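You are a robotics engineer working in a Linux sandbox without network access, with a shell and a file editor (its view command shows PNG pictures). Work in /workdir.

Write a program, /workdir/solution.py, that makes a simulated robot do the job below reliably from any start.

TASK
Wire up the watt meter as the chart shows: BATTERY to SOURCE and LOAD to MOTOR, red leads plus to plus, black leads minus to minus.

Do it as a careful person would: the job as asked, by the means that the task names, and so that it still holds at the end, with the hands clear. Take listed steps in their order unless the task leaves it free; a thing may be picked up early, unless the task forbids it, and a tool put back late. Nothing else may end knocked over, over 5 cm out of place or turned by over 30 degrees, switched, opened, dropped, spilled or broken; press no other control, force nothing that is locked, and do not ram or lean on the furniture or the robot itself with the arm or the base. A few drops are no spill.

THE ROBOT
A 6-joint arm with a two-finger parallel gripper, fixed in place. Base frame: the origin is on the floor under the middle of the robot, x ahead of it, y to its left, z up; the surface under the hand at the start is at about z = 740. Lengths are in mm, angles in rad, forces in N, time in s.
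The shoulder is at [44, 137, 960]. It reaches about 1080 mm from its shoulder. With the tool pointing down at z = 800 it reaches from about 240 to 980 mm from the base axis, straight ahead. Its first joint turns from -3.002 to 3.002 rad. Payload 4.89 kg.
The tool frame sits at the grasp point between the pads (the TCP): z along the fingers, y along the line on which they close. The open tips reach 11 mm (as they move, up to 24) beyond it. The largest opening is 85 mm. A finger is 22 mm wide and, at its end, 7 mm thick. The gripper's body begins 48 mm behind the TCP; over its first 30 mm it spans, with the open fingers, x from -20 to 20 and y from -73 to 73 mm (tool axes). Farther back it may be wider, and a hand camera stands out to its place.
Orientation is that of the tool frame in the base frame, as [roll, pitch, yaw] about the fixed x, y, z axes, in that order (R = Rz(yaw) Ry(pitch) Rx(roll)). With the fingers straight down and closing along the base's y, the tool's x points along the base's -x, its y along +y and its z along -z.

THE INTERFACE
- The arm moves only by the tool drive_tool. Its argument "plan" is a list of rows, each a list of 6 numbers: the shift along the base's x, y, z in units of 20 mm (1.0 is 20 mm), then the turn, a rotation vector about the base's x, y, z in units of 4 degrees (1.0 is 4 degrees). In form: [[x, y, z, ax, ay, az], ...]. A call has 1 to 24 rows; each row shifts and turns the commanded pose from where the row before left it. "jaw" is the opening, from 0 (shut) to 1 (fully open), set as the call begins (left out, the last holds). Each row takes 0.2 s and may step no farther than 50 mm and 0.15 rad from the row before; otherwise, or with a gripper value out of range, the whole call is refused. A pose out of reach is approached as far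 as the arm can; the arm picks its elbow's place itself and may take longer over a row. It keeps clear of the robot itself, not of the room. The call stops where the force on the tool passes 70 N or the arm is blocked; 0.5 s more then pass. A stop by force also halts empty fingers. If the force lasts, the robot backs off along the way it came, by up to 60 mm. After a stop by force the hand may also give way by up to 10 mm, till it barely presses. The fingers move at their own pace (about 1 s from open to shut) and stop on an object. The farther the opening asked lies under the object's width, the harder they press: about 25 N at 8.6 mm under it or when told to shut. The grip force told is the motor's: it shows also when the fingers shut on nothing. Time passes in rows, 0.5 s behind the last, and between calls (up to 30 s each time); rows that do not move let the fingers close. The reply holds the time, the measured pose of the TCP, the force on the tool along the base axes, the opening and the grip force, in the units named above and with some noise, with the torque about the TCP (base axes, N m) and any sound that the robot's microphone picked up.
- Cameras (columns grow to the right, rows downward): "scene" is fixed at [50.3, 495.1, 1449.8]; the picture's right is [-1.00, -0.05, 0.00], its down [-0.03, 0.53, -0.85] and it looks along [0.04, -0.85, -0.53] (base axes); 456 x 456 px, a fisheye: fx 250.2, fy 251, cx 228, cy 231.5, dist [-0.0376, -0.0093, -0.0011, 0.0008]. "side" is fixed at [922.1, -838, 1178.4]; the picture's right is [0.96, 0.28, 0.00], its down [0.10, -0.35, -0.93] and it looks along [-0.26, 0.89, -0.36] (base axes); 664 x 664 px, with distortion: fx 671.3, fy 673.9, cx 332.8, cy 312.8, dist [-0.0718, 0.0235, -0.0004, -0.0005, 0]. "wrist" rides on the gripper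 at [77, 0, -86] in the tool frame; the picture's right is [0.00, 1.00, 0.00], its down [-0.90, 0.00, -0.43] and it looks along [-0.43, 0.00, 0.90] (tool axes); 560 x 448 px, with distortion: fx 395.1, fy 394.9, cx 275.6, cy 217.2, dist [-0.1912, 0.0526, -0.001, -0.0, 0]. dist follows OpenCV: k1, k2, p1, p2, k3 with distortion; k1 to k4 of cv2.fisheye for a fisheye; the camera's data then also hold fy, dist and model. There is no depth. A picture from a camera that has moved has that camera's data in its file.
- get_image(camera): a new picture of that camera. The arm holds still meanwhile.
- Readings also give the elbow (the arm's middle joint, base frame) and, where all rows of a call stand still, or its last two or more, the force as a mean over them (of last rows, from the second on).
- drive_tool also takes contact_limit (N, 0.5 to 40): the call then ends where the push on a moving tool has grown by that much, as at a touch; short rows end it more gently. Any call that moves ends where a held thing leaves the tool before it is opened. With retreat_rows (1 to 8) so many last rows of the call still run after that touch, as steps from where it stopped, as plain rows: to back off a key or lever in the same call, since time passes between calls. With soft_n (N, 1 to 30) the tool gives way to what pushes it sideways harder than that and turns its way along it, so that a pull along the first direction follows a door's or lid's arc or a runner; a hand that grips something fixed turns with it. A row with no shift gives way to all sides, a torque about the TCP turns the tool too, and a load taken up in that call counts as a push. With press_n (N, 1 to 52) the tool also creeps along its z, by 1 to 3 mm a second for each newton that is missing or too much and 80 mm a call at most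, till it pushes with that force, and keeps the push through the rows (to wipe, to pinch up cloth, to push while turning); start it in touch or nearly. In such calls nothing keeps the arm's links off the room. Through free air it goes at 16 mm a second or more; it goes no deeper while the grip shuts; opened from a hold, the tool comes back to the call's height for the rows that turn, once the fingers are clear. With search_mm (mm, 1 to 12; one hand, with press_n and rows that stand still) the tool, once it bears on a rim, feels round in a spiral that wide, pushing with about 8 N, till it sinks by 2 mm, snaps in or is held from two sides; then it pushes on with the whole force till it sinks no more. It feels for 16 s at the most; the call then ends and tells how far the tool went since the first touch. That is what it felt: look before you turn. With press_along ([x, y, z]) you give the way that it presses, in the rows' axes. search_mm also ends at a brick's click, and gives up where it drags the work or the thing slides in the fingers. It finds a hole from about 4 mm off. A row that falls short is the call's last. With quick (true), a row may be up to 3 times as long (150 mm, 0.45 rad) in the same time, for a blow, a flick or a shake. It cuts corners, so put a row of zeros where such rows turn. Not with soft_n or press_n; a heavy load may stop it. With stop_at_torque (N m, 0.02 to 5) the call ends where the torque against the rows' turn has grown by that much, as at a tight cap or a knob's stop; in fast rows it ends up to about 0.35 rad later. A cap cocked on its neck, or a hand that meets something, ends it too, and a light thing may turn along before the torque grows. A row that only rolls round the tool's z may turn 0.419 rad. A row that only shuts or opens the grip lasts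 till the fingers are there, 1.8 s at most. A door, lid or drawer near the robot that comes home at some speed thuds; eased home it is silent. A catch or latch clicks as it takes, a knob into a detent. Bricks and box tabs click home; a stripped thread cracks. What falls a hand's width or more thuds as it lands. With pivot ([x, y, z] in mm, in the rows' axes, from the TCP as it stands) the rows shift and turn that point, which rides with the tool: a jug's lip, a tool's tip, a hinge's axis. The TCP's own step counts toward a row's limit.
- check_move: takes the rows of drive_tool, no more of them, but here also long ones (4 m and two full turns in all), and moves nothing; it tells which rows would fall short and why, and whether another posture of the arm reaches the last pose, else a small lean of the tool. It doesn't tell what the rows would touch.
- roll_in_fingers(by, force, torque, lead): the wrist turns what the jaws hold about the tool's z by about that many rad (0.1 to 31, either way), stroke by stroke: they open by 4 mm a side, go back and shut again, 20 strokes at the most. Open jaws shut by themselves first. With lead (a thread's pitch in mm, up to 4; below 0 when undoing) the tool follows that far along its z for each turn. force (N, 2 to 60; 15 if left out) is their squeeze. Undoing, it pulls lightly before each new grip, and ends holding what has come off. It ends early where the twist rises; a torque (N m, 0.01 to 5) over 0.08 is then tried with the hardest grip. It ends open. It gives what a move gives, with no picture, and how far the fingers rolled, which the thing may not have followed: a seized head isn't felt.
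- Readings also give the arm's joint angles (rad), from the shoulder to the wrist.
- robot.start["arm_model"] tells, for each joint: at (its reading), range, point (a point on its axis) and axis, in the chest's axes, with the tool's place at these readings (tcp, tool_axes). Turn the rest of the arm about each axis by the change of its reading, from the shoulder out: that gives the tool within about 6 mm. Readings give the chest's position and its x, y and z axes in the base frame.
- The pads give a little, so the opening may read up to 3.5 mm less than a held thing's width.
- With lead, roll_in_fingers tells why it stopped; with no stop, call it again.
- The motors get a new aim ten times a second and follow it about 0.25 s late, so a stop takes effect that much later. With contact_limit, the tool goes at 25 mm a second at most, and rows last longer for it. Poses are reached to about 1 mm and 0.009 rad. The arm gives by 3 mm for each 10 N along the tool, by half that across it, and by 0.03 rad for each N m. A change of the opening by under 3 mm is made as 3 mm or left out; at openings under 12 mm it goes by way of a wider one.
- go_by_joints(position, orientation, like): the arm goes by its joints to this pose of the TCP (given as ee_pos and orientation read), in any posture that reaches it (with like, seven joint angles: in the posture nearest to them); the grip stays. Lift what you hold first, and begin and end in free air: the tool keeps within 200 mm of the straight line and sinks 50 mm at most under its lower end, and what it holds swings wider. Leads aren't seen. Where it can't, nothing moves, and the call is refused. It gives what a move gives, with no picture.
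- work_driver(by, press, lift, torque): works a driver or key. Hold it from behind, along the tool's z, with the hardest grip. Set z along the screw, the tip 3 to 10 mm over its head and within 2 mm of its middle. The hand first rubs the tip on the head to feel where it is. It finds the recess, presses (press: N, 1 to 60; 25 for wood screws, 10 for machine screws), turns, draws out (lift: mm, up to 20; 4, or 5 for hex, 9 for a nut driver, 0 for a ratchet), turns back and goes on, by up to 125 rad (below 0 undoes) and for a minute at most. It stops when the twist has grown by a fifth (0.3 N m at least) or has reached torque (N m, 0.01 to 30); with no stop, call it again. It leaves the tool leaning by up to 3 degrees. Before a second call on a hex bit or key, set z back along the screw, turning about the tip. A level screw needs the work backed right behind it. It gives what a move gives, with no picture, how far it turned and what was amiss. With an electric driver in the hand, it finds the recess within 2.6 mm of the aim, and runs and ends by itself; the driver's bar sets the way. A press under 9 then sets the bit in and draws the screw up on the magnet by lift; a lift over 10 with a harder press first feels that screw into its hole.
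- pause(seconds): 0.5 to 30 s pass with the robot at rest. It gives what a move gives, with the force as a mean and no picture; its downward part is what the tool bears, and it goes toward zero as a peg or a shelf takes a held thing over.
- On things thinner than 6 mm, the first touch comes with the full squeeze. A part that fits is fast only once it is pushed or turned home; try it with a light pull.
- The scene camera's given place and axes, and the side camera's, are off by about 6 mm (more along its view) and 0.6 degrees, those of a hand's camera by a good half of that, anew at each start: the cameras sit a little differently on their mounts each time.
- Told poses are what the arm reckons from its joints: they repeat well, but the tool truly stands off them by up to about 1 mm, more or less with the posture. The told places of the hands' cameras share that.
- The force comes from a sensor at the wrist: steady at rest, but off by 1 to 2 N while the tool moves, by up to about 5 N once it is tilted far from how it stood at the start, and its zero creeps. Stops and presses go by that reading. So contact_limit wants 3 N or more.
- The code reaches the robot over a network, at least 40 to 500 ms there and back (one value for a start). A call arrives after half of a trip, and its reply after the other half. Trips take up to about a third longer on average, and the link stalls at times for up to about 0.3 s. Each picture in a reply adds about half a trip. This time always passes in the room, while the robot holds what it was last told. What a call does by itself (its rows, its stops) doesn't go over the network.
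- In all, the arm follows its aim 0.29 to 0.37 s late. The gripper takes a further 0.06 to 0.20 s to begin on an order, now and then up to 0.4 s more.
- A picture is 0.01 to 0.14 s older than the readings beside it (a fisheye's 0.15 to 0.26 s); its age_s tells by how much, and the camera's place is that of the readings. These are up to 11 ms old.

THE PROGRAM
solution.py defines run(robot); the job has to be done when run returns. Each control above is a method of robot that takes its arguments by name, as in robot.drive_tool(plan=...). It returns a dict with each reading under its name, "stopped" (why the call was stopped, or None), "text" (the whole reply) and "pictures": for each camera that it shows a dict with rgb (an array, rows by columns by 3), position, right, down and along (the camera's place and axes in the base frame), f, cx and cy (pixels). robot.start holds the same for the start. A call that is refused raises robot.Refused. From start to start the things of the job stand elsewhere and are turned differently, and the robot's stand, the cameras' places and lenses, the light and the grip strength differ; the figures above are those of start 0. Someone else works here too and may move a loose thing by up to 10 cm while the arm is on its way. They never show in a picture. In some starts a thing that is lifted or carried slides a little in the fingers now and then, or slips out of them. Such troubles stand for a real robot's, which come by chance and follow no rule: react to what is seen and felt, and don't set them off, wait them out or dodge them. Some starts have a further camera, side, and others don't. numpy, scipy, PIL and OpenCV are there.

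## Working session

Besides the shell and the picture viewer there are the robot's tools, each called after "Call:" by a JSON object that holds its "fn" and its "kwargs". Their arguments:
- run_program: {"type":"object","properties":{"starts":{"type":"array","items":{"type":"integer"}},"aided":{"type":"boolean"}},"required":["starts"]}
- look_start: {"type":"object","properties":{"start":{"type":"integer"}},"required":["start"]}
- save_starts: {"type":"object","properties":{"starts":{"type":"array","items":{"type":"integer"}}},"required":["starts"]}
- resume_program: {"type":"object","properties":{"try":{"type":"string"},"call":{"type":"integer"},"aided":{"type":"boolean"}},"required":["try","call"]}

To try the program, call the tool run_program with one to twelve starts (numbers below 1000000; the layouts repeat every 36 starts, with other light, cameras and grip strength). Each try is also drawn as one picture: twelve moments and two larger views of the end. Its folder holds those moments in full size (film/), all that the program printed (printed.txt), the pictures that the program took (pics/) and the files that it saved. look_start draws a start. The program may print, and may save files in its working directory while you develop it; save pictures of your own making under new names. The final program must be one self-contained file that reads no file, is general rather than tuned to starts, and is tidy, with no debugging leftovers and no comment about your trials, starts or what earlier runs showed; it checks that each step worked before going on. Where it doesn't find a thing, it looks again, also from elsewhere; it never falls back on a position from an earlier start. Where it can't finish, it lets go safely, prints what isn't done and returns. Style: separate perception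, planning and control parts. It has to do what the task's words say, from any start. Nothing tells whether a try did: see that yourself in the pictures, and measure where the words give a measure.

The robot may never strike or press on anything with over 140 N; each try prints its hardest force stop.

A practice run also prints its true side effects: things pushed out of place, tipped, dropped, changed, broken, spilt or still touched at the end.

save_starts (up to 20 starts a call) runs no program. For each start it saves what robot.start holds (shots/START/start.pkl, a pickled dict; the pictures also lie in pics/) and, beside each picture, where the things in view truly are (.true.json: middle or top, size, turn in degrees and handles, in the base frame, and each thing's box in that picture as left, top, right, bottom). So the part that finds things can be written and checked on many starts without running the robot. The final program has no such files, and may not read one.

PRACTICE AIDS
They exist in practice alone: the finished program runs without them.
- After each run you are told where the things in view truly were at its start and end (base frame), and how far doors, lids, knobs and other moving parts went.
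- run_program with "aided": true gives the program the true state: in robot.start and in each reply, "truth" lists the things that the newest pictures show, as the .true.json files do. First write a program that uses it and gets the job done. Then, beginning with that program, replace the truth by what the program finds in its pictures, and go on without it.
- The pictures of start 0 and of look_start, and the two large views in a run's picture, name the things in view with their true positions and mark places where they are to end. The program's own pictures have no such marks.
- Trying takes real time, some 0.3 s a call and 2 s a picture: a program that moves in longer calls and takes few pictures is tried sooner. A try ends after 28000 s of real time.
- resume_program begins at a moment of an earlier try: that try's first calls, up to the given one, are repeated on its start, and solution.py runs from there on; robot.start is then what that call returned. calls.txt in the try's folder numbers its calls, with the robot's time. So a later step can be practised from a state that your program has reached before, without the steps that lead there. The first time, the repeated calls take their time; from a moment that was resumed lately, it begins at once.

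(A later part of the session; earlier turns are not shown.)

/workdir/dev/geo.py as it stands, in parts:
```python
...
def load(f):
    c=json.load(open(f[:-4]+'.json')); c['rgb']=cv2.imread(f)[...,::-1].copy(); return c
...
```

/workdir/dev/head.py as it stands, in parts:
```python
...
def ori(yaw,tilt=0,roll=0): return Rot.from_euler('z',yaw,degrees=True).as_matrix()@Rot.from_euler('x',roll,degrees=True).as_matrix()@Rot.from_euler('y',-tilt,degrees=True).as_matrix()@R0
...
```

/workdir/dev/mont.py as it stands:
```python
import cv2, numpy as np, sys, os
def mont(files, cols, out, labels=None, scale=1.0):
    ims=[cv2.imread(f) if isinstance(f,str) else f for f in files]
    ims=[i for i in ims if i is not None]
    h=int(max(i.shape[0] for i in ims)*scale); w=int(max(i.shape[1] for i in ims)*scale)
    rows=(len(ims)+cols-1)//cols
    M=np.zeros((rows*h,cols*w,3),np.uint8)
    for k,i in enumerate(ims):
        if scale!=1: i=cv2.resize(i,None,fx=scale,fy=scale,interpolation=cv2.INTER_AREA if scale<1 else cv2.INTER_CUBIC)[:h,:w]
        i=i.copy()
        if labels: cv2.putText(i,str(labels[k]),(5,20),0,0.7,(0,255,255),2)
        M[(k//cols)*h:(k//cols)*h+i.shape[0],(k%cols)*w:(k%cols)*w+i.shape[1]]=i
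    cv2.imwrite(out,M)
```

Call:
{"fn": "run_program", "kwargs": {"starts": [37,39,41,44,48,51,52,54,57,60,65,69]}}

```text
start 37: the program ran to its end; ended at 14 s after 11 calls; force stops 0; side effects: none; picture: runs/005_start37/film.png
truly, at the start (base frame, mm): red test lead middle [564.0, -12.0, 743.0]; red banana plug middle [634.0, 38.0, 746.0], turned -76.0 degrees; red banana plug middle [649.0, -22.0, 746.0], turned -76.0 degrees; black test lead middle [652.0, -107.0, 743.0]; black banana plug middle [704.0, -38.0, 746.0], turned -58.0 degrees; black banana plug middle [737.0, -91.0, 746.0], turned -58.0 degrees; red test lead middle [711.0, -225.0, 743.0]; red banana plug middle [760.0, -154.0, 746.0], turned -56.0 degrees; red banana plug middle [794.0, -206.0, 746.0], turned -56.0 degrees; black test lead middle [836.0, -321.0, 743.0]; black banana plug middle [868.0, -242.0, 746.0], turned -43.0 degrees; black banana plug middle [914.0, -284.0, 746.0], turned -43.0 degrees
truly, at the end (base frame, mm): red test lead middle [564.0, -12.0, 743.0]; red banana plug middle [634.0, 38.0, 746.0], turned -76.0 degrees; red banana plug middle [649.0, -22.0, 746.0], turned -76.0 degrees; black test lead middle [652.0, -107.0, 743.0]; black banana plug middle [704.0, -38.0, 746.0], turned -58.0 degrees; black banana plug middle [737.0, -91.0, 746.0], turned -58.0 degrees; red test lead middle [711.0, -225.0, 743.0]; red banana plug middle [760.0, -154.0, 746.0], turned -56.0 degrees; red banana plug middle [794.0, -206.0, 746.0], turned -56.0 degrees; black test lead middle [836.0, -321.0, 743.0]; black banana plug middle [868.0, -242.0, 746.0], turned -43.0 degrees; black banana plug middle [914.0, -284.0, 746.0], turned -43.0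 degrees; burnt stator middle [269.0, 226.0, 751.0], turned -45.0 degrees; leaflet middle [551.0, 423.0, 873.0], turned -45.0 degrees; brass nut middle [332.0, 148.0, 747.0], turned -45.0 degrees; large motor bell middle [417.0, 106.0, 756.0], turned -45.0 degrees
 t 1.4 [330.4, -328.6, 1130.2] err [ 0.  -0.1  0.2] [-0.11 -0.    0.  ] F [-0.3, 0.1, -0.4] T [0.0, -0.04, -0.01] w 85.2 0.0 None []
 t 4.4 [154.3, -423.5, 1130.0] err [ 0.39 -0.64  0.  ] [ 0.15 -0.04  0.04] F [-0.7, 0.3, -1.0] T [-0.1, -0.08, 0.01] w 85.2 0.1 None []
 t 6.8 [369.4, -258.4, 1130.4] err [ 0.78 -0.29  0.4 ] [-0.13 -0.04 -0.13] F [-0.2, 0.1, -1.8] T [-0.05, -0.09, 0.0] w 85.2 0.1 None []
 t 9.5 [450.4, 0.1, 1130.1] err [0.4 0.1 0.1] [-0.03 -0.22 -0.1 ] F [-0.6, 0.0, -1.2] T [0.03, -0.13, 0.0] w 85.2 0.1 None []
 t 12.1 [369.2, 258.4, 1130.1] err [0.58 0.29 0.1 ] [ 0.13 -0.04  0.01] F [0.7, -0.7, -1.1] T [0.15, 0.06, 0.05] w 85.2 0.1 None []
 t 13.8 [288.3, 319.8, 1130.0] err [ 134.39 -103.06    0.  ] [ -0.26  -0.07 -22.19] F [1.0, 0.1, -0.8] T [0.06, 0.12, 0.05] w 85.2 0.0 None ["out of reach, approached as far as the arm can: row 3 (row 3: the arm would meet the robot's body; short by 14.0 mm and 0.035 rad)"]

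start 39: the program ran to its end; ended at 17 s after 11 calls; force stops 0; side effects: none; picture: runs/005_start39/film.png
truly, at the start (base frame, mm): red test lead middle [557.0, -14.0, 743.0]; red banana plug middle [594.0, 64.0, 746.0], turned -46.0 degrees; red banana plug middle [636.0, 19.0, 746.0], turned -46.0 degrees; black test lead middle [650.0, -145.0, 743.0]; black banana plug middle [694.0, -71.0, 746.0], turned -52.0 degrees; black banana plug middle [732.0, -119.0, 746.0], turned -52.0 degrees; red test lead middle [769.0, -165.0, 743.0]; red banana plug middle [795.0, -83.0, 746.0], turned -39.0 degrees; red banana plug middle [843.0, -122.0, 746.0], turned -39.0 degrees; black test lead middle [811.0, -326.0, 743.0]; black banana plug middle [802.0, -240.0, 746.0], turned -15.0 degrees; black banana plug middle [862.0, -256.0, 746.0], turned -15.0 degrees; large motor bell middle [453.0, 141.0, 756.0], turned -45.0 degrees; copper stator middle [541.0, 223.0, 751.0], turned -45.0 degrees; brass nut middle [368.0, 184.0, 747.0], turned -45.0 degrees
truly, at the end (base frame, mm): red test lead middle [557.0, -14.0, 743.0]; red banana plug middle [594.0, 64.0, 746.0], turned -46.0 degrees; red banana plug middle [636.0, 19.0, 746.0], turned -46.0 degrees; black test lead middle [650.0, -145.0, 743.0]; black banana plug middle [694.0, -71.0, 746.0], turned -52.0 degrees; black banana plug middle [732.0, -119.0, 746.0], turned -52.0 degrees; red test lead middle [769.0, -165.0, 743.0]; red banana plug middle [795.0, -83.0, 746.0], turned -39.0 degrees; red banana plug middle [843.0, -122.0, 746.0], turned -39.0 degrees; black test lead middle [811.0, -326.0, 743.0]; black banana plug middle [802.0, -240.0, 746.0], turned -15.0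 degrees; black banana plug middle [862.0, -256.0, 746.0], turned -15.0 degrees; burnt stator middle [304.0, 262.0, 751.0], turned -45.0 degrees; brass nut middle [368.0, 184.0, 747.0], turned -45.0 degrees; large motor bell middle [453.0, 141.0, 756.0], turned -45.0 degrees; leaflet middle [586.0, 459.0, 873.0], turned -45.0 degrees
 t 1.5 [515.7, -45.4, 1129.9] err [ 0.1 -0.1 -0.1] [ 0.   -0.11  0.  ] F [0.2, 0.2, -0.8] T [-0.03, 0.02, 0.0] w 85.0 0.0 None []
 t 4.8 [153.8, -423.5, 1130.0] err [-0.11 -0.64  0.  ] [ 0.08 -0.18 -0.04] F [-0.7, 0.9, 0.4] T [-0.08, -0.09, -0.01] w 85.0 0.0 None []
 t 7.9 [369.9, -257.8, 1130.2] err [1.28 0.31 0.2 ] [-0.22  0.03 -0.16] F [-0.5, -0.4, 0.3] T [0.11, -0.1, 0.01] w 85.0 0.0 None []
 t 10.8 [450.2, -0.3, 1130.0] err [ 0.2 -0.3  0. ] [ 0.02  0.01 -0.08] F [0.4, 0.0, 0.4] T [0.01, 0.04, -0.01] w 85.0 0.2 None []
 t 13.9 [369.3, 257.8, 1130.3] err [ 0.68 -0.31  0.3 ] [ 0.22  0.03 -0.07] F [0.8, -0.8, -0.8] T [0.13, 0.04, 0.04] w 85.0 0.1 None []
 t 16.1 [288.3, 319.6, 1130.4] err [ 134.39 -103.26    0.4 ] [ -0.17  -0.26 -22.11] F [0.2, -0.7, -0.7] T [0.14, 0.01, 0.03] w 85.0 0.1 None ["out of reach, approached as far as the arm can: row 3 (row 3: the arm would meet the robot's body; short by 14.0 mm and 0.035 rad)"]

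start 41: the program ran to its end; ended at 14 s after 11 calls; force stops 0; side effects: none; picture: runs/005_start41/film.png
truly, at the start (base frame, mm): red test lead middle [621.0, -86.0, 743.0]; red banana plug middle [650.0, -5.0, 746.0], turned -41.0 degrees; red banana plug middle [696.0, -45.0, 746.0], turned -41.0 degrees; black test lead middle [709.0, -159.0, 743.0]; black banana plug middle [760.0, -90.0, 746.0], turned -58.0 degrees; black banana plug middle [793.0, -142.0, 746.0], turned -58.0 degrees; red test lead middle [772.0, -294.0, 743.0]; red banana plug middle [801.0, -213.0, 746.0], turned -41.0 degrees; red banana plug middle [848.0, -254.0, 746.0], turned -41.0 degrees; black test lead middle [875.0, -379.0, 743.0]; black banana plug middle [883.0, -293.0, 746.0], turned -26.0 degrees; black banana plug middle [939.0, -321.0, 746.0], turned -26.0 degrees; large motor bell middle [488.0, 35.0, 756.0], turned -45.0 degrees; brass nut middle [403.0, 78.0, 747.0], turned -45.0 degrees; copper stator middle [576.0, 117.0, 751.0], turned -45.0 degrees
truly, at the end (base frame, mm): red test lead middle [621.0, -86.0, 743.0]; red banana plug middle [650.0, -5.0, 746.0], turned -41.0 degrees; red banana plug middle [696.0, -45.0, 746.0], turned -41.0 degrees; black test lead middle [709.0, -159.0, 743.0]; black banana plug middle [760.0, -90.0, 746.0], turned -58.0 degrees; black banana plug middle [793.0, -142.0, 746.0], turned -58.0 degrees; red test lead middle [772.0, -294.0, 743.0]; red banana plug middle [801.0, -213.0, 746.0], turned -41.0 degrees; red banana plug middle [848.0, -254.0, 746.0], turned -41.0 degrees; black test lead middle [875.0, -379.0, 743.0]; black banana plug middle [883.0, -293.0, 746.0], turned -26.0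 degrees; black banana plug middle [939.0, -321.0, 746.0], turned -26.0 degrees; burnt stator middle [339.0, 156.0, 751.0], turned -45.0 degrees; leaflet middle [621.0, 353.0, 873.0], turned -45.0 degrees
 t 1.4 [523.9, -179.9, 1129.9] err [-0.1  0.3 -0.1] [-0.13  0.    0.  ] F [-0.3, 0.0, -0.5] T [0.01, -0.04, -0.02] w 85.1 0.1 None []
 t 4.5 [153.7, -423.2, 1130.2] err [-0.21 -0.34  0.2 ] [ 0.16  0.08 -0.06] F [-0.5, 0.3, -0.7] T [-0.04, -0.04, 0.02] w 85.1 0.2 None []
 t 7.1 [369.5, -258.3, 1130.1] err [ 0.88 -0.19  0.1 ] [-0.09  0.21  0.12] F [-1.8, 0.0, -0.1] T [-0.02, -0.23, 0.05] w 85.1 0.1 None []
 t 9.6 [450.2, -0.2, 1129.9] err [ 0.2 -0.2 -0.1] [-0.2   0.01  0.03] F [-1.1, 0.0, 0.1] T [0.01, -0.15, -0.01] w 85.1 0.1 None []
 t 12.2 [369.4, 258.0, 1130.1] err [ 0.78 -0.11  0.1 ] [-0.08 -0.04  0.07] F [-0.7, -0.6, 0.0] T [0.06, -0.11, 0.03] w 85.1 0.1 None []
 t 13.8 [288.6, 319.4, 1129.8] err [ 134.69 -103.46   -0.2 ] [ -0.17  -0.26 -22.17] F [-0.3, -0.5, 0.1] T [0.05, -0.06, 0.02] w 85.1 0.1 None ["out of reach, approached as far as the arm can: row 3 (row 3: the arm would meet the robot's body; short by 14.0 mm and 0.035 rad)"]

start 44: the program ran to its end; ended at 12 s after 11 calls; force stops 0; side effects: none; picture: runs/005_start44/film.png
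truly, at the start (base frame, mm): red test lead middle [628.0, -114.0, 744.0]; red banana plug middle [610.0, -30.0, 746.0], turned -9.0 degrees; red banana plug middle [672.0, -39.0, 746.0], turned -10.0 degrees; black test lead middle [647.0, -155.0, 743.0]; black banana plug middle [712.0, -98.0, 746.0], turned -70.0 degrees; black banana plug middle [734.0, -157.0, 746.0], turned -70.0 degrees; red test lead middle [772.0, -285.0, 743.0]; red banana plug middle [795.0, -202.0, 746.0], turned -37.0 degrees; red banana plug middle [845.0, -239.0, 746.0], turned -37.0 degrees; black test lead middle [868.0, -360.0, 743.0]; black banana plug middle [888.0, -276.0, 746.0], turned -34.0 degrees; black banana plug middle [939.0, -310.0, 746.0], turned -34.0 degrees; burnt stator middle [304.0, 191.0, 751.0], turned -45.0 degrees; brass nut middle [368.0, 113.0, 747.0], turned -45.0 degrees; leaflet middle [586.0, 388.0, 873.0], turned -45.0 degrees; large motor bell middle [453.0, 71.0, 756.0], turned -45.0 degrees
truly, at the end (base frame, mm): red test lead middle [628.0, -114.0, 744.0]; red banana plug middle [610.0, -30.0, 746.0], turned -9.0 degrees; red banana plug middle [672.0, -39.0, 746.0], turned -10.0 degrees; black test lead middle [647.0, -155.0, 743.0]; black banana plug middle [712.0, -98.0, 746.0], turned -70.0 degrees; black banana plug middle [734.0, -157.0, 746.0], turned -70.0 degrees; red test lead middle [772.0, -285.0, 743.0]; red banana plug middle [795.0, -202.0, 746.0], turned -37.0 degrees; red banana plug middle [845.0, -239.0, 746.0], turned -37.0 degrees; black test lead middle [868.0, -360.0, 743.0]; black banana plug middle [888.0, -276.0, 746.0], turned -34.0 degrees; black banana plug middle [939.0, -310.0, 746.0], turned -34.0 degrees
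 t 1.2 [392.7, 226.0, 1129.7] err [-0.6 -0.2 -0.3] [ 0.06 -0.11 -0.  ] F [-0.1, -0.1, -0.5] T [0.0, -0.01, -0.02] w 85.3 0.1 None []
 t 3.1 [281.1, 318.2, 1130.2] err [ 127.19 -104.66    0.2 ] [ -5.74   8.14 -36.75] F [0.4, -1.1, -0.3] T [0.17, 0.05, 0.0] w 85.3 0.1 None ["out of reach, approached as far as the arm can: row 6 (row 6: the arm would meet the robot's body; short by 24.0 mm and 0.087 rad)"]
 t 5.2 [496.7, 153.7, 1130.4] err [ 128.08 -104.41    0.4 ] [ -0.04  10.07 -36.99] F [0.5, -0.4, 0.0] T [0.06, 0.05, 0.01] w 85.3 0.0 None []
 t 7.6 [577.0, -105.4, 1129.6] err [ 127.  -105.4   -0.4] [  6.07   8.23 -36.69] F [0.1, -0.5, 0.6] T [0.05, 0.02, 0.02] w 85.3 0.0 None []
 t 9.8 [495.0, -363.2, 1129.8] err [ 126.38 -105.09   -0.2 ] [  9.59   3.59 -36.95] F [0.1, 0.0, 0.6] T [-0.01, 0.02, 0.0] w 85.3 0.0 None []
 t 12.1 [280.7, -527.4, 1129.9] err [ 126.79 -104.54   -0.1 ] [  9.63  -2.85 -36.89] F [0.5, 0.4, 0.3] T [-0.06, 0.05, -0.01] w 85.3 0.0 None []

start 48: the program ran to its end; ended at 15 s after 11 calls; force stops 0; side effects: none; picture: runs/005_start48/film.png
truly, at the start (base frame, mm): red test lead middle [265.0, -408.0, 743.0]; red banana plug middle [348.0, -430.0, 746.0], turned -126.0 degrees; red banana plug middle [312.0, -480.0, 746.0], turned -126.0 degrees; black test lead middle [303.0, -530.0, 743.0]; black banana plug middle [388.0, -515.0, 746.0], turned -101.0 degrees; black banana plug middle [376.0, -576.0, 746.0], turned -101.0 degrees; red test lead middle [302.0, -632.0, 743.0]; red banana plug middle [388.0, -624.0, 746.0], turned -106.0 degrees; red banana plug middle [371.0, -683.0, 746.0], turned -106.0 degrees; black test lead middle [249.0, -773.0, 743.0]; black banana plug middle [329.0, -740.0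, 746.0], turned -89.0 degrees; black banana plug middle [330.0, -802.0, 746.0], turned -89.0 degrees
truly, at the end (base frame, mm): red test lead middle [265.0, -408.0, 743.0]; red banana plug middle [348.0, -430.0, 746.0], turned -126.0 degrees; red banana plug middle [312.0, -480.0, 746.0], turned -126.0 degrees; black test lead middle [303.0, -530.0, 743.0]; black banana plug middle [388.0, -515.0, 746.0], turned -101.0 degrees; black banana plug middle [376.0, -576.0, 746.0], turned -101.0 degrees; red test lead middle [302.0, -632.0, 743.0]; red banana plug middle [388.0, -624.0, 746.0], turned -106.0 degrees; red banana plug middle [371.0, -683.0, 746.0], turned -106.0 degrees; black test lead middle [249.0, -773.0, 743.0]; black banana plug middle [329.0, -740.0, 746.0], turned -89.0 degrees; black banana plug middle [330.0, -802.0, 746.0], turned -89.0 degrees
 t 1.4 [16.4, -515.6, 1130.2] err [0.  0.3 0.2] [-0.07 -0.   -0.  ] F [0.5, -0.2, 0.7] T [0.05, 0.06, 0.0] w 85.2 0.0 None []
 t 4.5 [153.9, -422.4, 1129.8] err [-0.01  0.46 -0.2 ] [-0.2  -0.11  0.13] F [-0.5, -0.6, 0.2] T [0.02, -0.1, 0.05] w 85.2 0.2 None []
 t 7.2 [368.8, -257.5, 1129.9] err [ 0.18  0.61 -0.1 ] [-0.1   0.29  0.05] F [0.4, -1.0, -0.1] T [0.09, 0.03, 0.05] w 85.2 0.0 None []
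 t 9.9 [449.6, 0.7, 1129.7] err [-0.4  0.7 -0.3] [-0.25 -0.11  0.01] F [-0.2, -1.5, 0.1] T [0.18, -0.06, 0.11] w 85.2 0.1 None []
 t 12.6 [367.6, 258.9, 1129.8] err [-1.02  0.79 -0.2 ] [-0.1  -0.2  -0.08] F [-0.3, -1.1, -0.1] T [0.16, -0.06, 0.06] w 85.2 0.1 None []
 t 14.5 [288.7, 319.6, 1129.6] err [ 134.79 -103.26   -0.4 ] [ -0.01   0.11 -22.15] F [0.2, -0.9, 0.5] T [0.12, 0.06, 0.07] w 85.2 0.1 None ["out of reach, approached as far as the arm can: row 3 (row 3: the arm would meet the robot's body; short by 16.0 mm and 0.035 rad)"]

start 51: the program ran to its end; ended at 14 s after 11 calls; force stops 0; side effects: none; picture: runs/005_start51/film.png
truly, at the start (base frame, mm): red test lead middle [292.0, -373.0, 743.0]; red banana plug middle [376.0, -389.0, 746.0], turned -122.0 degrees; red banana plug middle [343.0, -441.0, 746.0], turned -122.0 degrees; black test lead middle [331.0, -529.0, 743.0]; black banana plug middle [410.0, -493.0, 746.0], turned -87.0 degrees; black banana plug middle [413.0, -555.0, 746.0], turned -87.0 degrees; red test lead middle [262.0, -650.0, 743.0]; red banana plug middle [338.0, -609.0, 746.0], turned -83.0 degrees; red banana plug middle [345.0, -671.0, 746.0], turned -83.0 degrees; black test lead middle [346.0, -684.0, 743.0]; black banana plug middle [427.0, -654.0, 746.0], turned -91.0 degrees; black banana plug middle [426.0, -716.0, 746.0], turned -91.0 degrees; large motor bell middle [320.0, -220.0, 756.0], turned -90.0 degrees
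truly, at the end (base frame, mm): red test lead middle [292.0, -373.0, 743.0]; red banana plug middle [376.0, -389.0, 746.0], turned -122.0 degrees; red banana plug middle [343.0, -441.0, 746.0], turned -122.0 degrees; black test lead middle [331.0, -529.0, 743.0]; black banana plug middle [410.0, -493.0, 746.0], turned -87.0 degrees; black banana plug middle [413.0, -555.0, 746.0], turned -87.0 degrees; red test lead middle [262.0, -650.0, 743.0]; red banana plug middle [338.0, -609.0, 746.0], turned -83.0 degrees; red banana plug middle [345.0, -671.0, 746.0], turned -83.0 degrees; black test lead middle [346.0, -684.0, 743.0]; black banana plug middle [427.0, -654.0, 746.0], turned -91.0 degrees; black banana plug middle [426.0, -716.0, 746.0], turned -91.0 degrees
 t 1.4 [151.4, -460.8, 1129.9] err [ 0.4 -0.2 -0.1] [0. 0. 0.] F [0.3, 0.1, -0.4] T [-0.01, 0.05, -0.01] w 85.1 0.1 None []
 t 4.4 [154.5, -423.3, 1129.9] err [ 0.59 -0.44 -0.1 ] [ 0.24 -0.12  0.07] F [0.1, 0.5, -0.6] T [-0.06, 0.04, 0.04] w 85.1 0.0 None []
 t 6.9 [369.4, -258.9, 1130.2] err [ 0.78 -0.79  0.2 ] [-0.13  0.45  0.01] F [-0.3, 0.7, -1.0] T [-0.11, -0.04, 0.02] w 85.1 0.0 None []
 t 9.5 [449.9, -0.1, 1129.9] err [-0.1 -0.1 -0.1] [-0.3   0.12 -0.06] F [-0.1, -1.1, -0.7] T [0.15, -0.02, 0.06] w 85.1 0.0 None []
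 t 11.9 [368.8, 258.3, 1129.7] err [ 0.18  0.19 -0.3 ] [-0.01 -0.14  0.19] F [0.3, -0.7, 0.0] T [0.07, 0.06, 0.01] w 85.1 0.0 None []
 t 13.7 [288.4, 320.0, 1130.2] err [ 134.49 -102.86    0.2 ] [  0.04  -0.25 -21.84] F [0.4, -1.0, 0.4] T [0.11, 0.08, 0.03] w 85.1 0.1 None ["out of reach, approached as far as the arm can: row 3 (row 3: the arm would meet the robot's body; short by 14.0 mm and 0.035 rad)"]

start 52: the program ran to its end; ended at 9 s after 11 calls; force stops 0; side effects: none; picture: runs/005_start52/film.png
truly, at the start (base frame, mm): red test lead middle [459.0, 218.0, 743.0]; red banana plug middle [440.0, 302.0, 746.0], turned -9.0 degrees; red banana plug middle [501.0, 292.0, 746.0], turned -9.0 degrees; black test lead middle [512.0, 353.0, 743.0]; black banana plug middle [455.0, 418.0, 746.0], turned 20.0 degrees; black banana plug middle [514.0, 439.0, 746.0], turned 20.0 degrees; red test lead middle [657.0, 323.0, 743.0]; red banana plug middle [650.0, 409.0, 746.0], turned -17.0 degrees; red banana plug middle [710.0, 391.0, 746.0], turned -17.0 degrees; black test lead middle [773.0, 288.0, 743.0]; black banana plug middle [753.0, 372.0, 746.0], turned -8.0 degrees; black banana plug middle [815.0, 364.0, 746.0], turned -8.0 degrees; copper stator middle [225.0, 440.0, 751.0], turned 0.0 degrees; large motor bell middle [220.0, 320.0, 756.0], turned 0.0 degrees; wiring chart middle [610.0, 643.0, 873.0], turned 0.0 degrees; leaflet middle [90.0, 639.0, 873.0], turned 0.0 degrees
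truly, at the end (base frame, mm): red test lead middle [459.0, 218.0, 743.0]; red banana plug middle [440.0, 302.0, 746.0], turned -9.0 degrees; red banana plug middle [501.0, 292.0, 746.0], turned -9.0 degrees; black test lead middle [512.0, 353.0, 743.0]; black banana plug middle [455.0, 418.0, 746.0], turned 20.0 degrees; black banana plug middle [514.0, 439.0, 746.0], turned 20.0 degrees; red test lead middle [657.0, 323.0, 743.0]; red banana plug middle [650.0, 409.0, 746.0], turned -17.0 degrees; red banana plug middle [710.0, 391.0, 746.0], turned -17.0 degrees; black test lead middle [773.0, 288.0, 743.0]; black banana plug middle [753.0, 372.0, 746.0], turned -8.0 degrees; black banana plug middle [815.0, 364.0, 746.0], turned -8.0 degrees; copper stator middle [225.0, 440.0, 751.0], turned 0.0 degrees; leaflet middle [90.0, 639.0, 873.0], turned 0.0 degrees; large motor bell middle [220.0, 320.0, 756.0], turned 0.0 degrees; brass nut middle [130.0, 290.0, 747.0], turned 0.0 degrees
 t 1.1 [360.8, 449.8, 1130.2] err [-0.4  0.4  0.2] [0. 0. 0.] F [-0.2, -0.2, 0.3] T [0.03, -0.02, -0.01] w 85.2 0.0 None []
 t 3.7 [202.8, 429.4, 1130.2] err [48.89  6.54  0.2 ] [ -2.64   3.72 -16.1 ] F [-0.2, 0.2, 0.2] T [-0.02, -0.03, 0.0] w 85.2 0.0 None ["out of reach, approached as far as the arm can: row 9 (row 9: the arm would meet the robot's body; short by 11.0 mm and 0.07 rad)"]
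 t 4.9 [202.9, 429.4, 1130.1] err [-165.72  171.29    0.1 ] [-1.32  4.43 18.8 ] F [-0.4, -0.2, 0.2] T [0.03, -0.05, 0.01] w 85.2 0.0 None ["out of reach, approached as far as the arm can: row 1 (row 1: the arm would meet the robot's body; short by 39.0 mm and 0.087 rad)"]
 t 6.1 [202.9, 429.4, 1130.2] err [-247.1  429.4    0.2] [ 0.08  4.77 53.78] F [-0.7, -0.1, 0.0] T [0.03, -0.08, 0.0] w 85.2 0.1 None ["out of reach, approached as far as the arm can: row 1 (row 1: the arm would meet the robot's body; short by 39.0 mm and 0.087 rad)"]
 t 7.3 [202.9, 429.4, 1130.2] err [-165.72  687.51    0.2 ] [ 1.61  4.83 88.76] F [-1.0, 0.0, 0.0] T [0.01, -0.12, -0.02] w 85.2 0.1 None ["out of reach, approached as far as the arm can: row 1 (row 1: the arm would meet the robot's body; short by 39.0 mm and 0.087 rad)"]
 t 8.5 [202.9, 429.4, 1130.2] err [ 48.99 852.26   0.2 ] [  3.31   4.56 123.73] F [-0.7, 0.0, -0.4] T [0.03, -0.09, -0.01] w 85.2 0.1 None ["out of reach, approached as far as the arm can: row 1 (row 1: the arm would meet the robot's body; short by 39.0 mm and 0.087 rad)"]

start 54: the program ran to its end; ended at 13 s after 11 calls; force stops 0; side effects: none; picture: runs/005_start54/film.png
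truly, at the start (base frame, mm): red test lead middle [504.0, 78.0, 743.0]; red banana plug middle [580.0, 118.0, 746.0], turned -84.0 degrees; red banana plug middle [587.0, 56.0, 746.0], turned -84.0 degrees; black test lead middle [613.0, -78.0, 743.0]; black banana plug middle [670.0, -13.0, 746.0], turned -62.0 degrees; black banana plug middle [699.0, -67.0, 746.0], turned -62.0 degrees; red test lead middle [760.0, -132.0, 743.0]; red banana plug middle [776.0, -48.0, 746.0], turned -32.0 degrees; red banana plug middle [828.0, -81.0, 746.0], turned -32.0 degrees; black test lead middle [815.0, -234.0, 743.0]; black banana plug middle [864.0, -163.0, 746.0], turned -56.0 degrees; black banana plug middle [899.0, -214.0, 746.0], turned -56.0 degrees
truly, at the end (base frame, mm): red test lead middle [504.0, 78.0, 743.0]; red banana plug middle [580.0, 118.0, 746.0], turned -84.0 degrees; red banana plug middle [587.0, 56.0, 746.0], turned -84.0 degrees; black test lead middle [613.0, -78.0, 743.0]; black banana plug middle [670.0, -13.0, 746.0], turned -62.0 degrees; black banana plug middle [699.0, -67.0, 746.0], turned -62.0 degrees; red test lead middle [760.0, -132.0, 743.0]; red banana plug middle [776.0, -48.0, 746.0], turned -32.0 degrees; red banana plug middle [828.0, -81.0, 746.0], turned -32.0 degrees; black test lead middle [815.0, -234.0, 743.0]; black banana plug middle [864.0, -163.0, 746.0], turned -56.0 degrees; black banana plug middle [899.0, -214.0, 746.0], turned -56.0 degrees; burnt stator middle [269.0, 297.0, 751.0], turned -45.0 degrees; brass nut middle [332.0, 219.0, 747.0], turned -45.0 degrees; large motor bell middle [417.0, 177.0, 756.0], turned -45.0 degrees; leaflet middle [551.0, 494.0, 873.0], turned -45.0 degrees
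 t 1.3 [468.1, -287.4, 1129.8] err [-0.2  0.3 -0.2] [-0.06 -0.11 -0.  ] F [0.1, 1.0, -0.4] T [-0.13, 0.02, -0.01] w 85.1 0.1 None []
 t 4.3 [153.3, -423.4, 1130.2] err [-0.61 -0.54  0.2 ] [-0.18 -0.16  0.04] F [0.0, 1.1, 0.0] T [-0.13, -0.01, 0.01] w 85.1 0.0 None []
 t 6.7 [368.5, -258.4, 1130.4] err [-0.12 -0.29  0.4 ] [0.14 0.05 0.1 ] F [-1.0, 0.3, -0.2] T [-0.06, -0.16, 0.04] w 85.1 0.0 None []
 t 8.9 [449.4, 0.5, 1129.9] err [-0.6  0.5 -0.1] [ 0.02 -0.11 -0.2 ] F [-0.4, 0.1, -0.3] T [-0.03, -0.1, 0.03] w 85.1 0.1 None []
 t 11.1 [368.4, 258.5, 1130.3] err [-0.22  0.39  0.3 ] [-0.26  0.04 -0.14] F [-1.3, -0.1, -0.2] T [0.01, -0.19, 0.0] w 85.1 0.1 None []
 t 12.4 [288.7, 319.2, 1130.2] err [ 134.79 -103.66    0.2 ] [  0.14  -0.31 -22.07] F [-0.1, 0.1, -0.8] T [0.01, -0.05, 0.01] w 85.1 0.1 None ["out of reach, approached as far as the arm can: row 3 (row 3: the arm would meet the robot's body; short by 16.0 mm and 0.035 rad)"]

start 57: the program ran to its end; ended at 11 s after 11 calls; force stops 0; side effects: none; picture: runs/005_start57/film.png
truly, at the start (base frame, mm): red test lead middle [442.0, 275.0, 743.0]; red banana plug middle [409.0, 354.0, 746.0], turned 1.0 degrees; red banana plug middle [471.0, 356.0, 746.0], turned 1.0 degrees; black test lead middle [543.0, 296.0, 744.0]; black banana plug middle [526.0, 381.0, 746.0], turned -10.0 degrees; black banana plug middle [588.0, 370.0, 746.0], turned -11.0 degrees; red test lead middle [612.0, 326.0, 743.0]; red banana plug middle [636.0, 409.0, 746.0], turned -38.0 degrees; red banana plug middle [685.0, 371.0, 746.0], turned -38.0 degrees; black test lead middle [782.0, 302.0, 743.0]; black banana plug middle [771.0, 387.0, 746.0], turned -14.0 degrees; black banana plug middle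 [831.0, 372.0, 746.0], turned -14.0 degrees; leaflet middle [90.0, 639.0, 873.0], turned 0.0 degrees; copper stator middle [225.0, 440.0, 751.0], turned 0.0 degrees; large motor bell middle [220.0, 320.0, 756.0], turned 0.0 degrees; brass nut middle [130.0, 290.0, 747.0], turned 0.0 degrees
truly, at the end (base frame, mm): red test lead middle [442.0, 275.0, 743.0]; red banana plug middle [409.0, 354.0, 746.0], turned 1.0 degrees; red banana plug middle [471.0, 356.0, 746.0], turned 1.0 degrees; black test lead middle [543.0, 296.0, 744.0]; black banana plug middle [526.0, 381.0, 746.0], turned -10.0 degrees; black banana plug middle [588.0, 370.0, 746.0], turned -11.0 degrees; red test lead middle [612.0, 326.0, 743.0]; red banana plug middle [636.0, 409.0, 746.0], turned -38.0 degrees; red banana plug middle [685.0, 371.0, 746.0], turned -38.0 degrees; black test lead middle [782.0, 302.0, 743.0]; black banana plug middle [771.0, 387.0, 746.0], turned -14.0 degrees; black banana plug middle [831.0, 372.0, 746.0], turned -14.0 degrees; leaflet middle [90.0, 639.0, 873.0], turned 0.0 degrees; copper stator middle [225.0, 440.0, 751.0], turned 0.0 degrees; large motor bell middle [220.0, 320.0, 756.0], turned 0.0 degrees; brass nut middle [130.0, 290.0, 747.0], turned 0.0 degrees
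 t 1.0 [213.1, 536.7, 1130.2] err [-0.5  0.2  0.2] [0. 0. 0.] F [0.3, -0.3, -1.0] T [0.05, 0.05, -0.01] w 85.3 0.1 None []
 t 3.9 [165.1, 443.8, 1129.9] err [11.19 20.94 -0.1 ] [ -1.91   2.89 -12.38] F [0.6, 0.0, 0.5] T [0.02, 0.06, 0.01] w 85.3 0.0 None ["out of reach, approached as far as the arm can: row 10 (row 10: the arm would meet the robot's body; short by 12.0 mm and 0.122 rad)"]
 t 5.5 [165.0, 443.9, 1129.9] err [-203.62  185.79   -0.1 ] [-0.95  3.35 22.49] F [0.8, -0.1, 0.6] T [0.04, 0.08, 0.03] w 85.3 0.0 None ["out of reach, approached as far as the arm can: row 1 (row 1: the arm would meet the robot's body; short by 39.0 mm and 0.087 rad)"]
 t 7.1 [165.0, 443.9, 1129.9] err [-285.   443.9   -0.1] [ 0.1   3.6  57.48] F [0.5, -0.1, 0.3] T [0.05, 0.03, 0.02] w 85.3 0.1 None ["out of reach, approached as far as the arm can: row 1 (row 1: the arm would meet the robot's body; short by 39.0 mm and 0.087 rad)"]
 t 8.6 [165.0, 443.9, 1129.9] err [-203.62  702.01   -0.1 ] [ 1.27  3.65 92.47] F [0.6, -0.1, 0.4] T [0.05, 0.05, 0.03] w 85.3 0.1 None ["out of reach, approached as far as the arm can: row 1 (row 1: the arm would meet the robot's body; short by 39.0 mm and 0.087 rad)"]
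 t 10.2 [165.0, 443.9, 1129.9] err [ 11.09 866.76  -0.1 ] [  2.56   3.44 127.45] F [0.3, 0.0, 0.5] T [0.04, 0.03, 0.01] w 85.3 0.1 None ["out of reach, approached as far as the arm can: row 1 (row 1: the arm would meet the robot's body; short by 39.0 mm and 0.087 rad)"]

start 60: the program ran to its end; ended at 9 s after 11 calls; force stops 0; side effects: none; picture: runs/005_start60/film.png
truly, at the start (base frame, mm): red test lead middle [406.0, 336.0, 743.0]; red banana plug middle [356.0, 406.0, 746.0], turned 14.0 degrees; red banana plug middle [416.0, 421.0, 746.0], turned 14.0 degrees; black test lead middle [583.0, 323.0, 743.0]; black banana plug middle [556.0, 405.0, 746.0], turned -3.0 degrees; black banana plug middle [618.0, 402.0, 746.0], turned -3.0 degrees; red test lead middle [706.0, 348.0, 743.0]; red banana plug middle [670.0, 426.0, 746.0], turned 3.0 degrees; red banana plug middle [732.0, 429.0, 746.0], turned 3.0 degrees; black test lead middle [734.0, 274.0, 744.0]; black banana plug middle [722.0, 360.0, 746.0], turned -13.0 degrees; black banana plug middle [783.0, 345.0, 746.0], turned -14.0 degrees; leaflet middle [40.0, 639.0, 873.0], turned 0.0 degrees; copper stator middle [175.0, 440.0, 751.0], turned 0.0 degrees; large motor bell middle [170.0, 320.0, 756.0], turned 0.0 degrees; brass nut middle [80.0, 290.0, 747.0], turned 0.0 degrees
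truly, at the end (base frame, mm): red test lead middle [406.0, 336.0, 743.0]; red banana plug middle [356.0, 406.0, 746.0], turned 14.0 degrees; red banana plug middle [416.0, 421.0, 746.0], turned 14.0 degrees; black test lead middle [583.0, 323.0, 743.0]; black banana plug middle [556.0, 405.0, 746.0], turned -3.0 degrees; black banana plug middle [618.0, 402.0, 746.0], turned -3.0 degrees; red test lead middle [706.0, 348.0, 743.0]; red banana plug middle [670.0, 426.0, 746.0], turned 3.0 degrees; red banana plug middle [732.0, 429.0, 746.0], turned 3.0 degrees; black test lead middle [734.0, 274.0, 744.0]; black banana plug middle [722.0, 360.0, 746.0], turned -13.0 degrees; black banana plug middle [783.0, 345.0, 746.0], turned -14.0 degrees; copper stator middle [175.0, 440.0, 751.0], turned 0.0 degrees; leaflet middle [40.0, 639.0, 873.0], turned 0.0 degrees; large motor bell middle [170.0, 320.0, 756.0], turned 0.0 degrees; brass nut middle [80.0, 290.0, 747.0], turned 0.0 degrees
 t 1.5 [202.0, 489.1, 1129.8] err [-0.1 -0.4 -0.2] [0. 0. 0.] F [-0.3, 0.2, -0.5] T [-0.01, -0.07, -0.01] w 85.2 0.1 None []
 t 4.0 [165.9, 438.9, 1130.0] err [11.99 16.04  0.  ] [ -2.74   3.96 -17.38] F [0.5, -0.5, -1.9] T [0.12, 0.04, 0.05] w 85.2 0.2 None ["out of reach, approached as far as the arm can: row 9 (row 9: the arm would meet the robot's body; short by 6.0 mm and 0.087 rad)"]
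 t 5.1 [165.9, 438.8, 1130.0] err [-202.72  180.69    0.  ] [-1.43  4.61 17.6 ] F [0.4, -0.4, -1.6] T [0.1, 0.04, 0.04] w 85.2 0.0 None ["out of reach, approached as far as the arm can: row 1 (row 1: the arm would meet the robot's body; short by 39.0 mm and 0.087 rad)"]
 t 6.2 [165.9, 438.8, 1130.0] err [-284.1  438.8    0. ] [ 0.03  4.97 52.46] F [0.5, -0.1, -1.5] T [0.06, 0.06, 0.04] w 85.2 0.1 None ["out of reach, approached as far as the arm can: row 1 (row 1: the arm would meet the robot's body; short by 39.0 mm and 0.087 rad)"]
 t 7.3 [165.9, 438.8, 1130.0] err [-202.72  696.91    0.  ] [ 1.62  5.05 87.55] F [0.2, -0.2, -1.4] T [0.08, 0.02, 0.03] w 85.2 0.0 None ["out of reach, approached as far as the arm can: row 1 (row 1: the arm would meet the robot's body; short by 39.0 mm and 0.087 rad)"]
 t 8.4 [165.9, 438.8, 1130.0] err [ 11.99 861.66   0.  ] [  3.39   4.78 122.41] F [0.6, -0.3, -1.6] T [0.09, 0.06, 0.05] w 85.2 0.0 None ["out of reach, approached as far as the arm can: row 1 (row 1: the arm would meet the robot's body; short by 39.0 mm and 0.087 rad)"]

start 65: the program ran to its end; ended at 13 s after 11 calls; force stops 0; side effects: none; picture: runs/005_start65/film.png
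truly, at the start (base frame, mm): red test lead middle [635.0, -65.0, 743.0]; red banana plug middle [626.0, 21.0, 746.0], turned -15.0 degrees; red banana plug middle [686.0, 5.0, 746.0], turned -15.0 degrees; black test lead middle [784.0, -179.0, 744.0]; black banana plug middle [820.0, -101.0, 746.0], turned -46.0 degrees; black banana plug middle [863.0, -145.0, 746.0], turned -46.0 degrees; red test lead middle [801.0, -214.0, 743.0]; red banana plug middle [835.0, -135.0, 746.0], turned -45.0 degrees; red banana plug middle [879.0, -179.0, 746.0], turned -45.0 degrees; black test lead middle [861.0, -335.0, 743.0]; black banana plug middle [889.0, -254.0, 746.0], turned -41.0 degrees; black banana plug middle [937.0, -294.0, 746.0], turned -40.0 degrees
truly, at the end (base frame, mm): red test lead middle [635.0, -65.0, 743.0]; red banana plug middle [626.0, 21.0, 746.0], turned -15.0 degrees; red banana plug middle [686.0, 5.0, 746.0], turned -15.0 degrees; black test lead middle [784.0, -179.0, 744.0]; black banana plug middle [820.0, -101.0, 746.0], turned -46.0 degrees; black banana plug middle [863.0, -145.0, 746.0], turned -46.0 degrees; red test lead middle [801.0, -214.0, 743.0]; red banana plug middle [835.0, -135.0, 746.0], turned -45.0 degrees; red banana plug middle [879.0, -179.0, 746.0], turned -45.0 degrees; black test lead middle [861.0, -335.0, 743.0]; black banana plug middle [889.0, -254.0, 746.0], turned -41.0 degrees; black banana plug middle [937.0, -294.0, 746.0], turned -40.0 degrees; burnt stator middle [339.0, 226.0, 751.0], turned -45.0 degrees; brass nut middle [403.0, 148.0, 747.0], turned -45.0 degrees
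 t 1.1 [414.2, -471.6, 1130.4] err [ 0.2 -0.1  0.4] [-0.13 -0.    0.  ] F [-0.5, 0.1, -0.6] T [-0.05, -0.05, 0.0] w 85.2 0.0 None []
 t 4.0 [154.5, -423.5, 1129.7] err [ 0.59 -0.64 -0.3 ] [-0.24  0.01  0.04] F [0.1, -0.4, -0.2] T [-0.02, 0.04, 0.0] w 85.2 0.1 None []
 t 6.3 [369.5, -258.0, 1130.2] err [0.88 0.11 0.2 ] [ 0.17 -0.1   0.08] F [-0.4, 0.1, -0.4] T [-0.07, -0.03, 0.02] w 85.2 0.0 None []
 t 8.7 [449.9, -0.3, 1129.8] err [-0.1 -0.3 -0.2] [-0.09  0.12  0.18] F [-0.5, 0.1, -0.1] T [-0.04, -0.05, 0.03] w 85.2 0.1 None []
 t 11.0 [369.1, 258.5, 1130.0] err [0.48 0.39 0.  ] [ 0.02  0.03 -0.29] F [-0.2, 0.7, 0.2] T [-0.07, -0.02, 0.01] w 85.2 0.1 None []
 t 12.4 [288.7, 319.9, 1130.2] err [ 134.79 -102.96    0.2 ] [  0.05  -0.13 -22.15] F [-0.6, 0.9, -0.2] T [-0.08, -0.07, -0.04] w 85.2 0.0 None ["out of reach, approached as far as the arm can: row 3 (row 3: the arm would meet the robot's body; short by 14.0 mm and 0.035 rad)"]

start 69: the program ran to its end; ended at 16 s after 11 calls; force stops 0; side effects: none; picture: runs/005_start69/film.png
truly, at the start (base frame, mm): red test lead middle [509.0, 227.0, 743.0]; red banana plug middle [494.0, 312.0, 746.0], turned -11.0 degrees; red banana plug middle [554.0, 300.0, 746.0], turned -11.0 degrees; black test lead middle [586.0, 307.0, 747.0]; black banana plug middle [555.0, 384.0, 746.0], turned 4.0 degrees; black banana plug middle [617.0, 388.0, 746.0], turned 4.0 degrees; red test lead middle [617.0, 315.0, 743.0]; red banana plug middle [586.0, 395.0, 746.0], turned 0.0 degrees; red banana plug middle [648.0, 395.0, 746.0], turned 0.0 degrees; black test lead middle [748.0, 320.0, 743.0]; black banana plug middle [708.0, 396.0, 746.0], turned 7.0 degrees; black banana plug middle [769.0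, 404.0, 746.0], turned 7.0 degrees; wing rib middle [859.0, 287.0, 758.0], turned 0.0 degrees; wing rib middle [893.0, 293.0, 758.0], turned 0.0 degrees; rib holder middle [910.0, 275.0, 746.0], turned 0.0 degrees
truly, at the end (base frame, mm): red test lead middle [509.0, 227.0, 743.0]; red banana plug middle [494.0, 312.0, 746.0], turned -11.0 degrees; red banana plug middle [554.0, 300.0, 746.0], turned -11.0 degrees; black test lead middle [586.0, 307.0, 747.0]; black banana plug middle [555.0, 384.0, 746.0], turned 4.0 degrees; black banana plug middle [617.0, 388.0, 746.0], turned 4.0 degrees; red test lead middle [617.0, 315.0, 743.0]; red banana plug middle [586.0, 395.0, 746.0], turned 0.0 degrees; red banana plug middle [648.0, 395.0, 746.0], turned 0.0 degrees; black test lead middle [748.0, 320.0, 743.0]; black banana plug middle [708.0, 396.0, 746.0], turned 7.0 degrees; black banana plug middle [769.0, 404.0, 746.0], turned 7.0 degrees
 t 1.4 [600.3, 117.8, 1130.3] err [-0.5  0.5  0.3] [-0.   -0.06 -0.  ] F [0.3, 0.2, 0.0] T [-0.02, 0.06, -0.01] w 85.0 0.0 None []
 t 4.4 [283.1, 334.2, 1130.3] err [129.19 -88.66   0.3 ] [ -3.33   4.7  -20.26] F [-0.2, 0.0, 0.3] T [0.0, 0.0, 0.02] w 85.0 0.1 None ["out of reach, approached as far as the arm can: row 10 (row 10: the arm would meet the robot's body; short by 33.0 mm and 0.07 rad)"]
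 t 7.2 [499.0, 169.3, 1130.5] err [130.38 -88.81   0.5 ] [  0.05   5.86 -20.29] F [-0.4, 1.1, -0.2] T [-0.16, -0.02, -0.01] w 85.0 0.0 None []
 t 10.1 [579.8, -89.2, 1130.4] err [129.8 -89.2   0.4] [  3.59   4.56 -20.24] F [0.2, -0.3, 0.2] T [0.01, 0.05, 0.02] w 85.0 0.0 None []
 t 12.9 [498.5, -347.3, 1130.5] err [129.88 -89.19   0.5 ] [  5.4    1.92 -20.1 ] F [0.4, -0.1, 0.1] T [0.0, 0.07, -0.04] w 85.0 0.1 None []
 t 15.7 [283.4, -511.9, 1130.8] err [129.49 -89.04   0.8 ] [  5.54  -1.29 -20.17] F [0.0, -0.3, 0.8] T [0.08, 0.03, -0.01] w 85.0 0.1 None []
```

```bash
cd /workdir; cat > dev/kin.py <<'E'
import numpy as np, pickle
from scipy.spatial.transform import Rotation as Rot
class Kin:
    def __init__(s,start):
        m=start['arm_model']; keep=[i for i,a in enumerate(m['axis']) if np.any(a)]
        s.keep=keep; s.at=np.array(m['at'])[keep]; s.rng=np.array(m['range'])[keep]
        s.pt=np.array(m['point'])[keep]+start['chest position']; s.ax=np.array(m['axis'])[keep]; s.ax/=np.linalg.norm(s.ax,axis=1)[:,None]
        s.tcp=np.array(m['tcp'])+start['chest position']; s.R=np.array(m['tool_axes']).T
    def fk(s,q):
        R=np.eye(3);t=np.zeros(3);P=[];A=[]
        for p,a,d in zip(s.pt,s.ax,q-s.at):
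            P.append(R@p+t);A.append(R@a)
            r=Rot.from_rotvec(a*d).as_matrix(); t=t+R@(p-r@p); R=R@r
        return R@s.tcp+t,R@s.R,np.array(P),np.array(A)
    def ik(s,p,R,q=None):
        q=s.at.copy() if q is None else q.copy()
        for i in range(60):
            p0,R0,P,A=s.fk(q)
            e=np.r_[(p-p0)/300,Rot.from_matrix(R@R0.T).as_rotvec()]
            J=np.r_[np.cross(A,p0-P).T/300,A.T]
            d=np.linalg.solve(J.T@J+1e-3*np.eye(6),J.T@e); d*=min(1,0.3/np.abs(d).max()); q=np.clip(q+d,*s.rng.T)
        return q,np.linalg.norm(e[:3])*300,P
E
cat dev/head.py > dev/t4.py; cat >> dev/t4.py <<'E'
import sys; sys.path.insert(0,'dev')
from kin import *
k=Kin(pickle.load(open('shots/0/start.pkl','rb')))
for p,R in [((288.3,319.8,1130),ori(47.8,18)),((202.8,429.4,1130),ori(54,13.4)),((165.1,443.8,1130),ori(57.6,14.5)),((283,334,1130),ori(50,12.2)),((369,258,1130),ori(35,18)),((450,0,1130),ori(0,18)),((300,300,1000),ori(90,0)),((356,380,766),ori(90,10)),((356,300,900),ori(90,10)),((990,-280,798),ori(45,10)),((990,-280,798),ori(45,10,10)),((990,-280,798),ori(45,10,-10)),((990,-280,798),ori(45,10,-15)),((990,-280,798),ori(45,20,-15))]:
    q,e,P=k.ik(np.array(p,float),R); print(p,q,round(e,1),P[2])
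E
python3 dev/t4.py; python3 -c "
import sys,glob; sys.path.insert(0,'dev')
from mont import *
f=[]
for s in (37,41,48,54): f+=sorted(glob.glob(f'runs/005_start{s}/pics/*wrist.png'))[1:]
mont(f,5,'view/a.png',None,0.6)
"
```

```text
(288.3, 319.8, 1130) [ 0.54 -0.49  2.07  1.89  1.48 -0.28] 0.0 [-113.16  -96.67 1335.86]
(202.8, 429.4, 1130) [ 0.95 -0.27  1.91  1.88  1.57  0.01] 0.0 [ -10.81  -87.09 1369.87]
(165.1, 443.8, 1130) [ 1.05 -0.27  1.91  1.9   1.58  0.04] 0.0 [  -1.9   -92.96 1370.02]
(283, 334, 1130) [ 0.61 -0.4   1.98  1.79  1.52 -0.26] 0.0 [ -80.09  -88.64 1351.3 ]
(369, 258, 1130) [ 0.29 -0.46  2.06  1.9   1.47 -0.3 ] 0.0 [-121.85  -47.85 1341.1 ]
(450, 0, 1130) [-0.44 -0.5   2.07  1.86  1.44 -0.42] 0.0 [-120.43   92.42 1333.5 ]
(300, 300, 1000) [ 0.54 -0.26  2.17  1.9   1.57 -1.03] 0.0 [ -38.18  -50.73 1370.34]
(356, 380, 766) [ 0.55  0.4   2.31  2.8   1.42 -1.02] 0.0 [ 197.62   92.27 1351.34]
(356, 300, 900) [ 0.37 -0.07  2.34  2.33  1.41 -1.2 ] 0.0 [  28.43   -4.74 1383.76]
(990, -280, 798) [-0.47  1.66  0.03  1.32  1.4  -1.25] 149.1 [ 441.48 -187.46  956.58]
(990, -280, 798) [-0.54  1.95  0.03 -1.15  1.28 -1.23] 301.3 [ 401.35 -197.    800.68]
(990, -280, 798) [-0.46  1.38  0.28  1.87  1.46 -1.25] 0.0 [ 436.96 -178.28 1042.37]
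(990, -280, 798) [-0.45  1.29  0.49  2.08  1.49 -1.25] 0.0 [ 430.2  -171.59 1079.03]
(990, -280, 798) [-0.5   1.24  0.62  2.22  1.31 -1.28] 0.0 [ 416.95 -185.34 1097.45]
```

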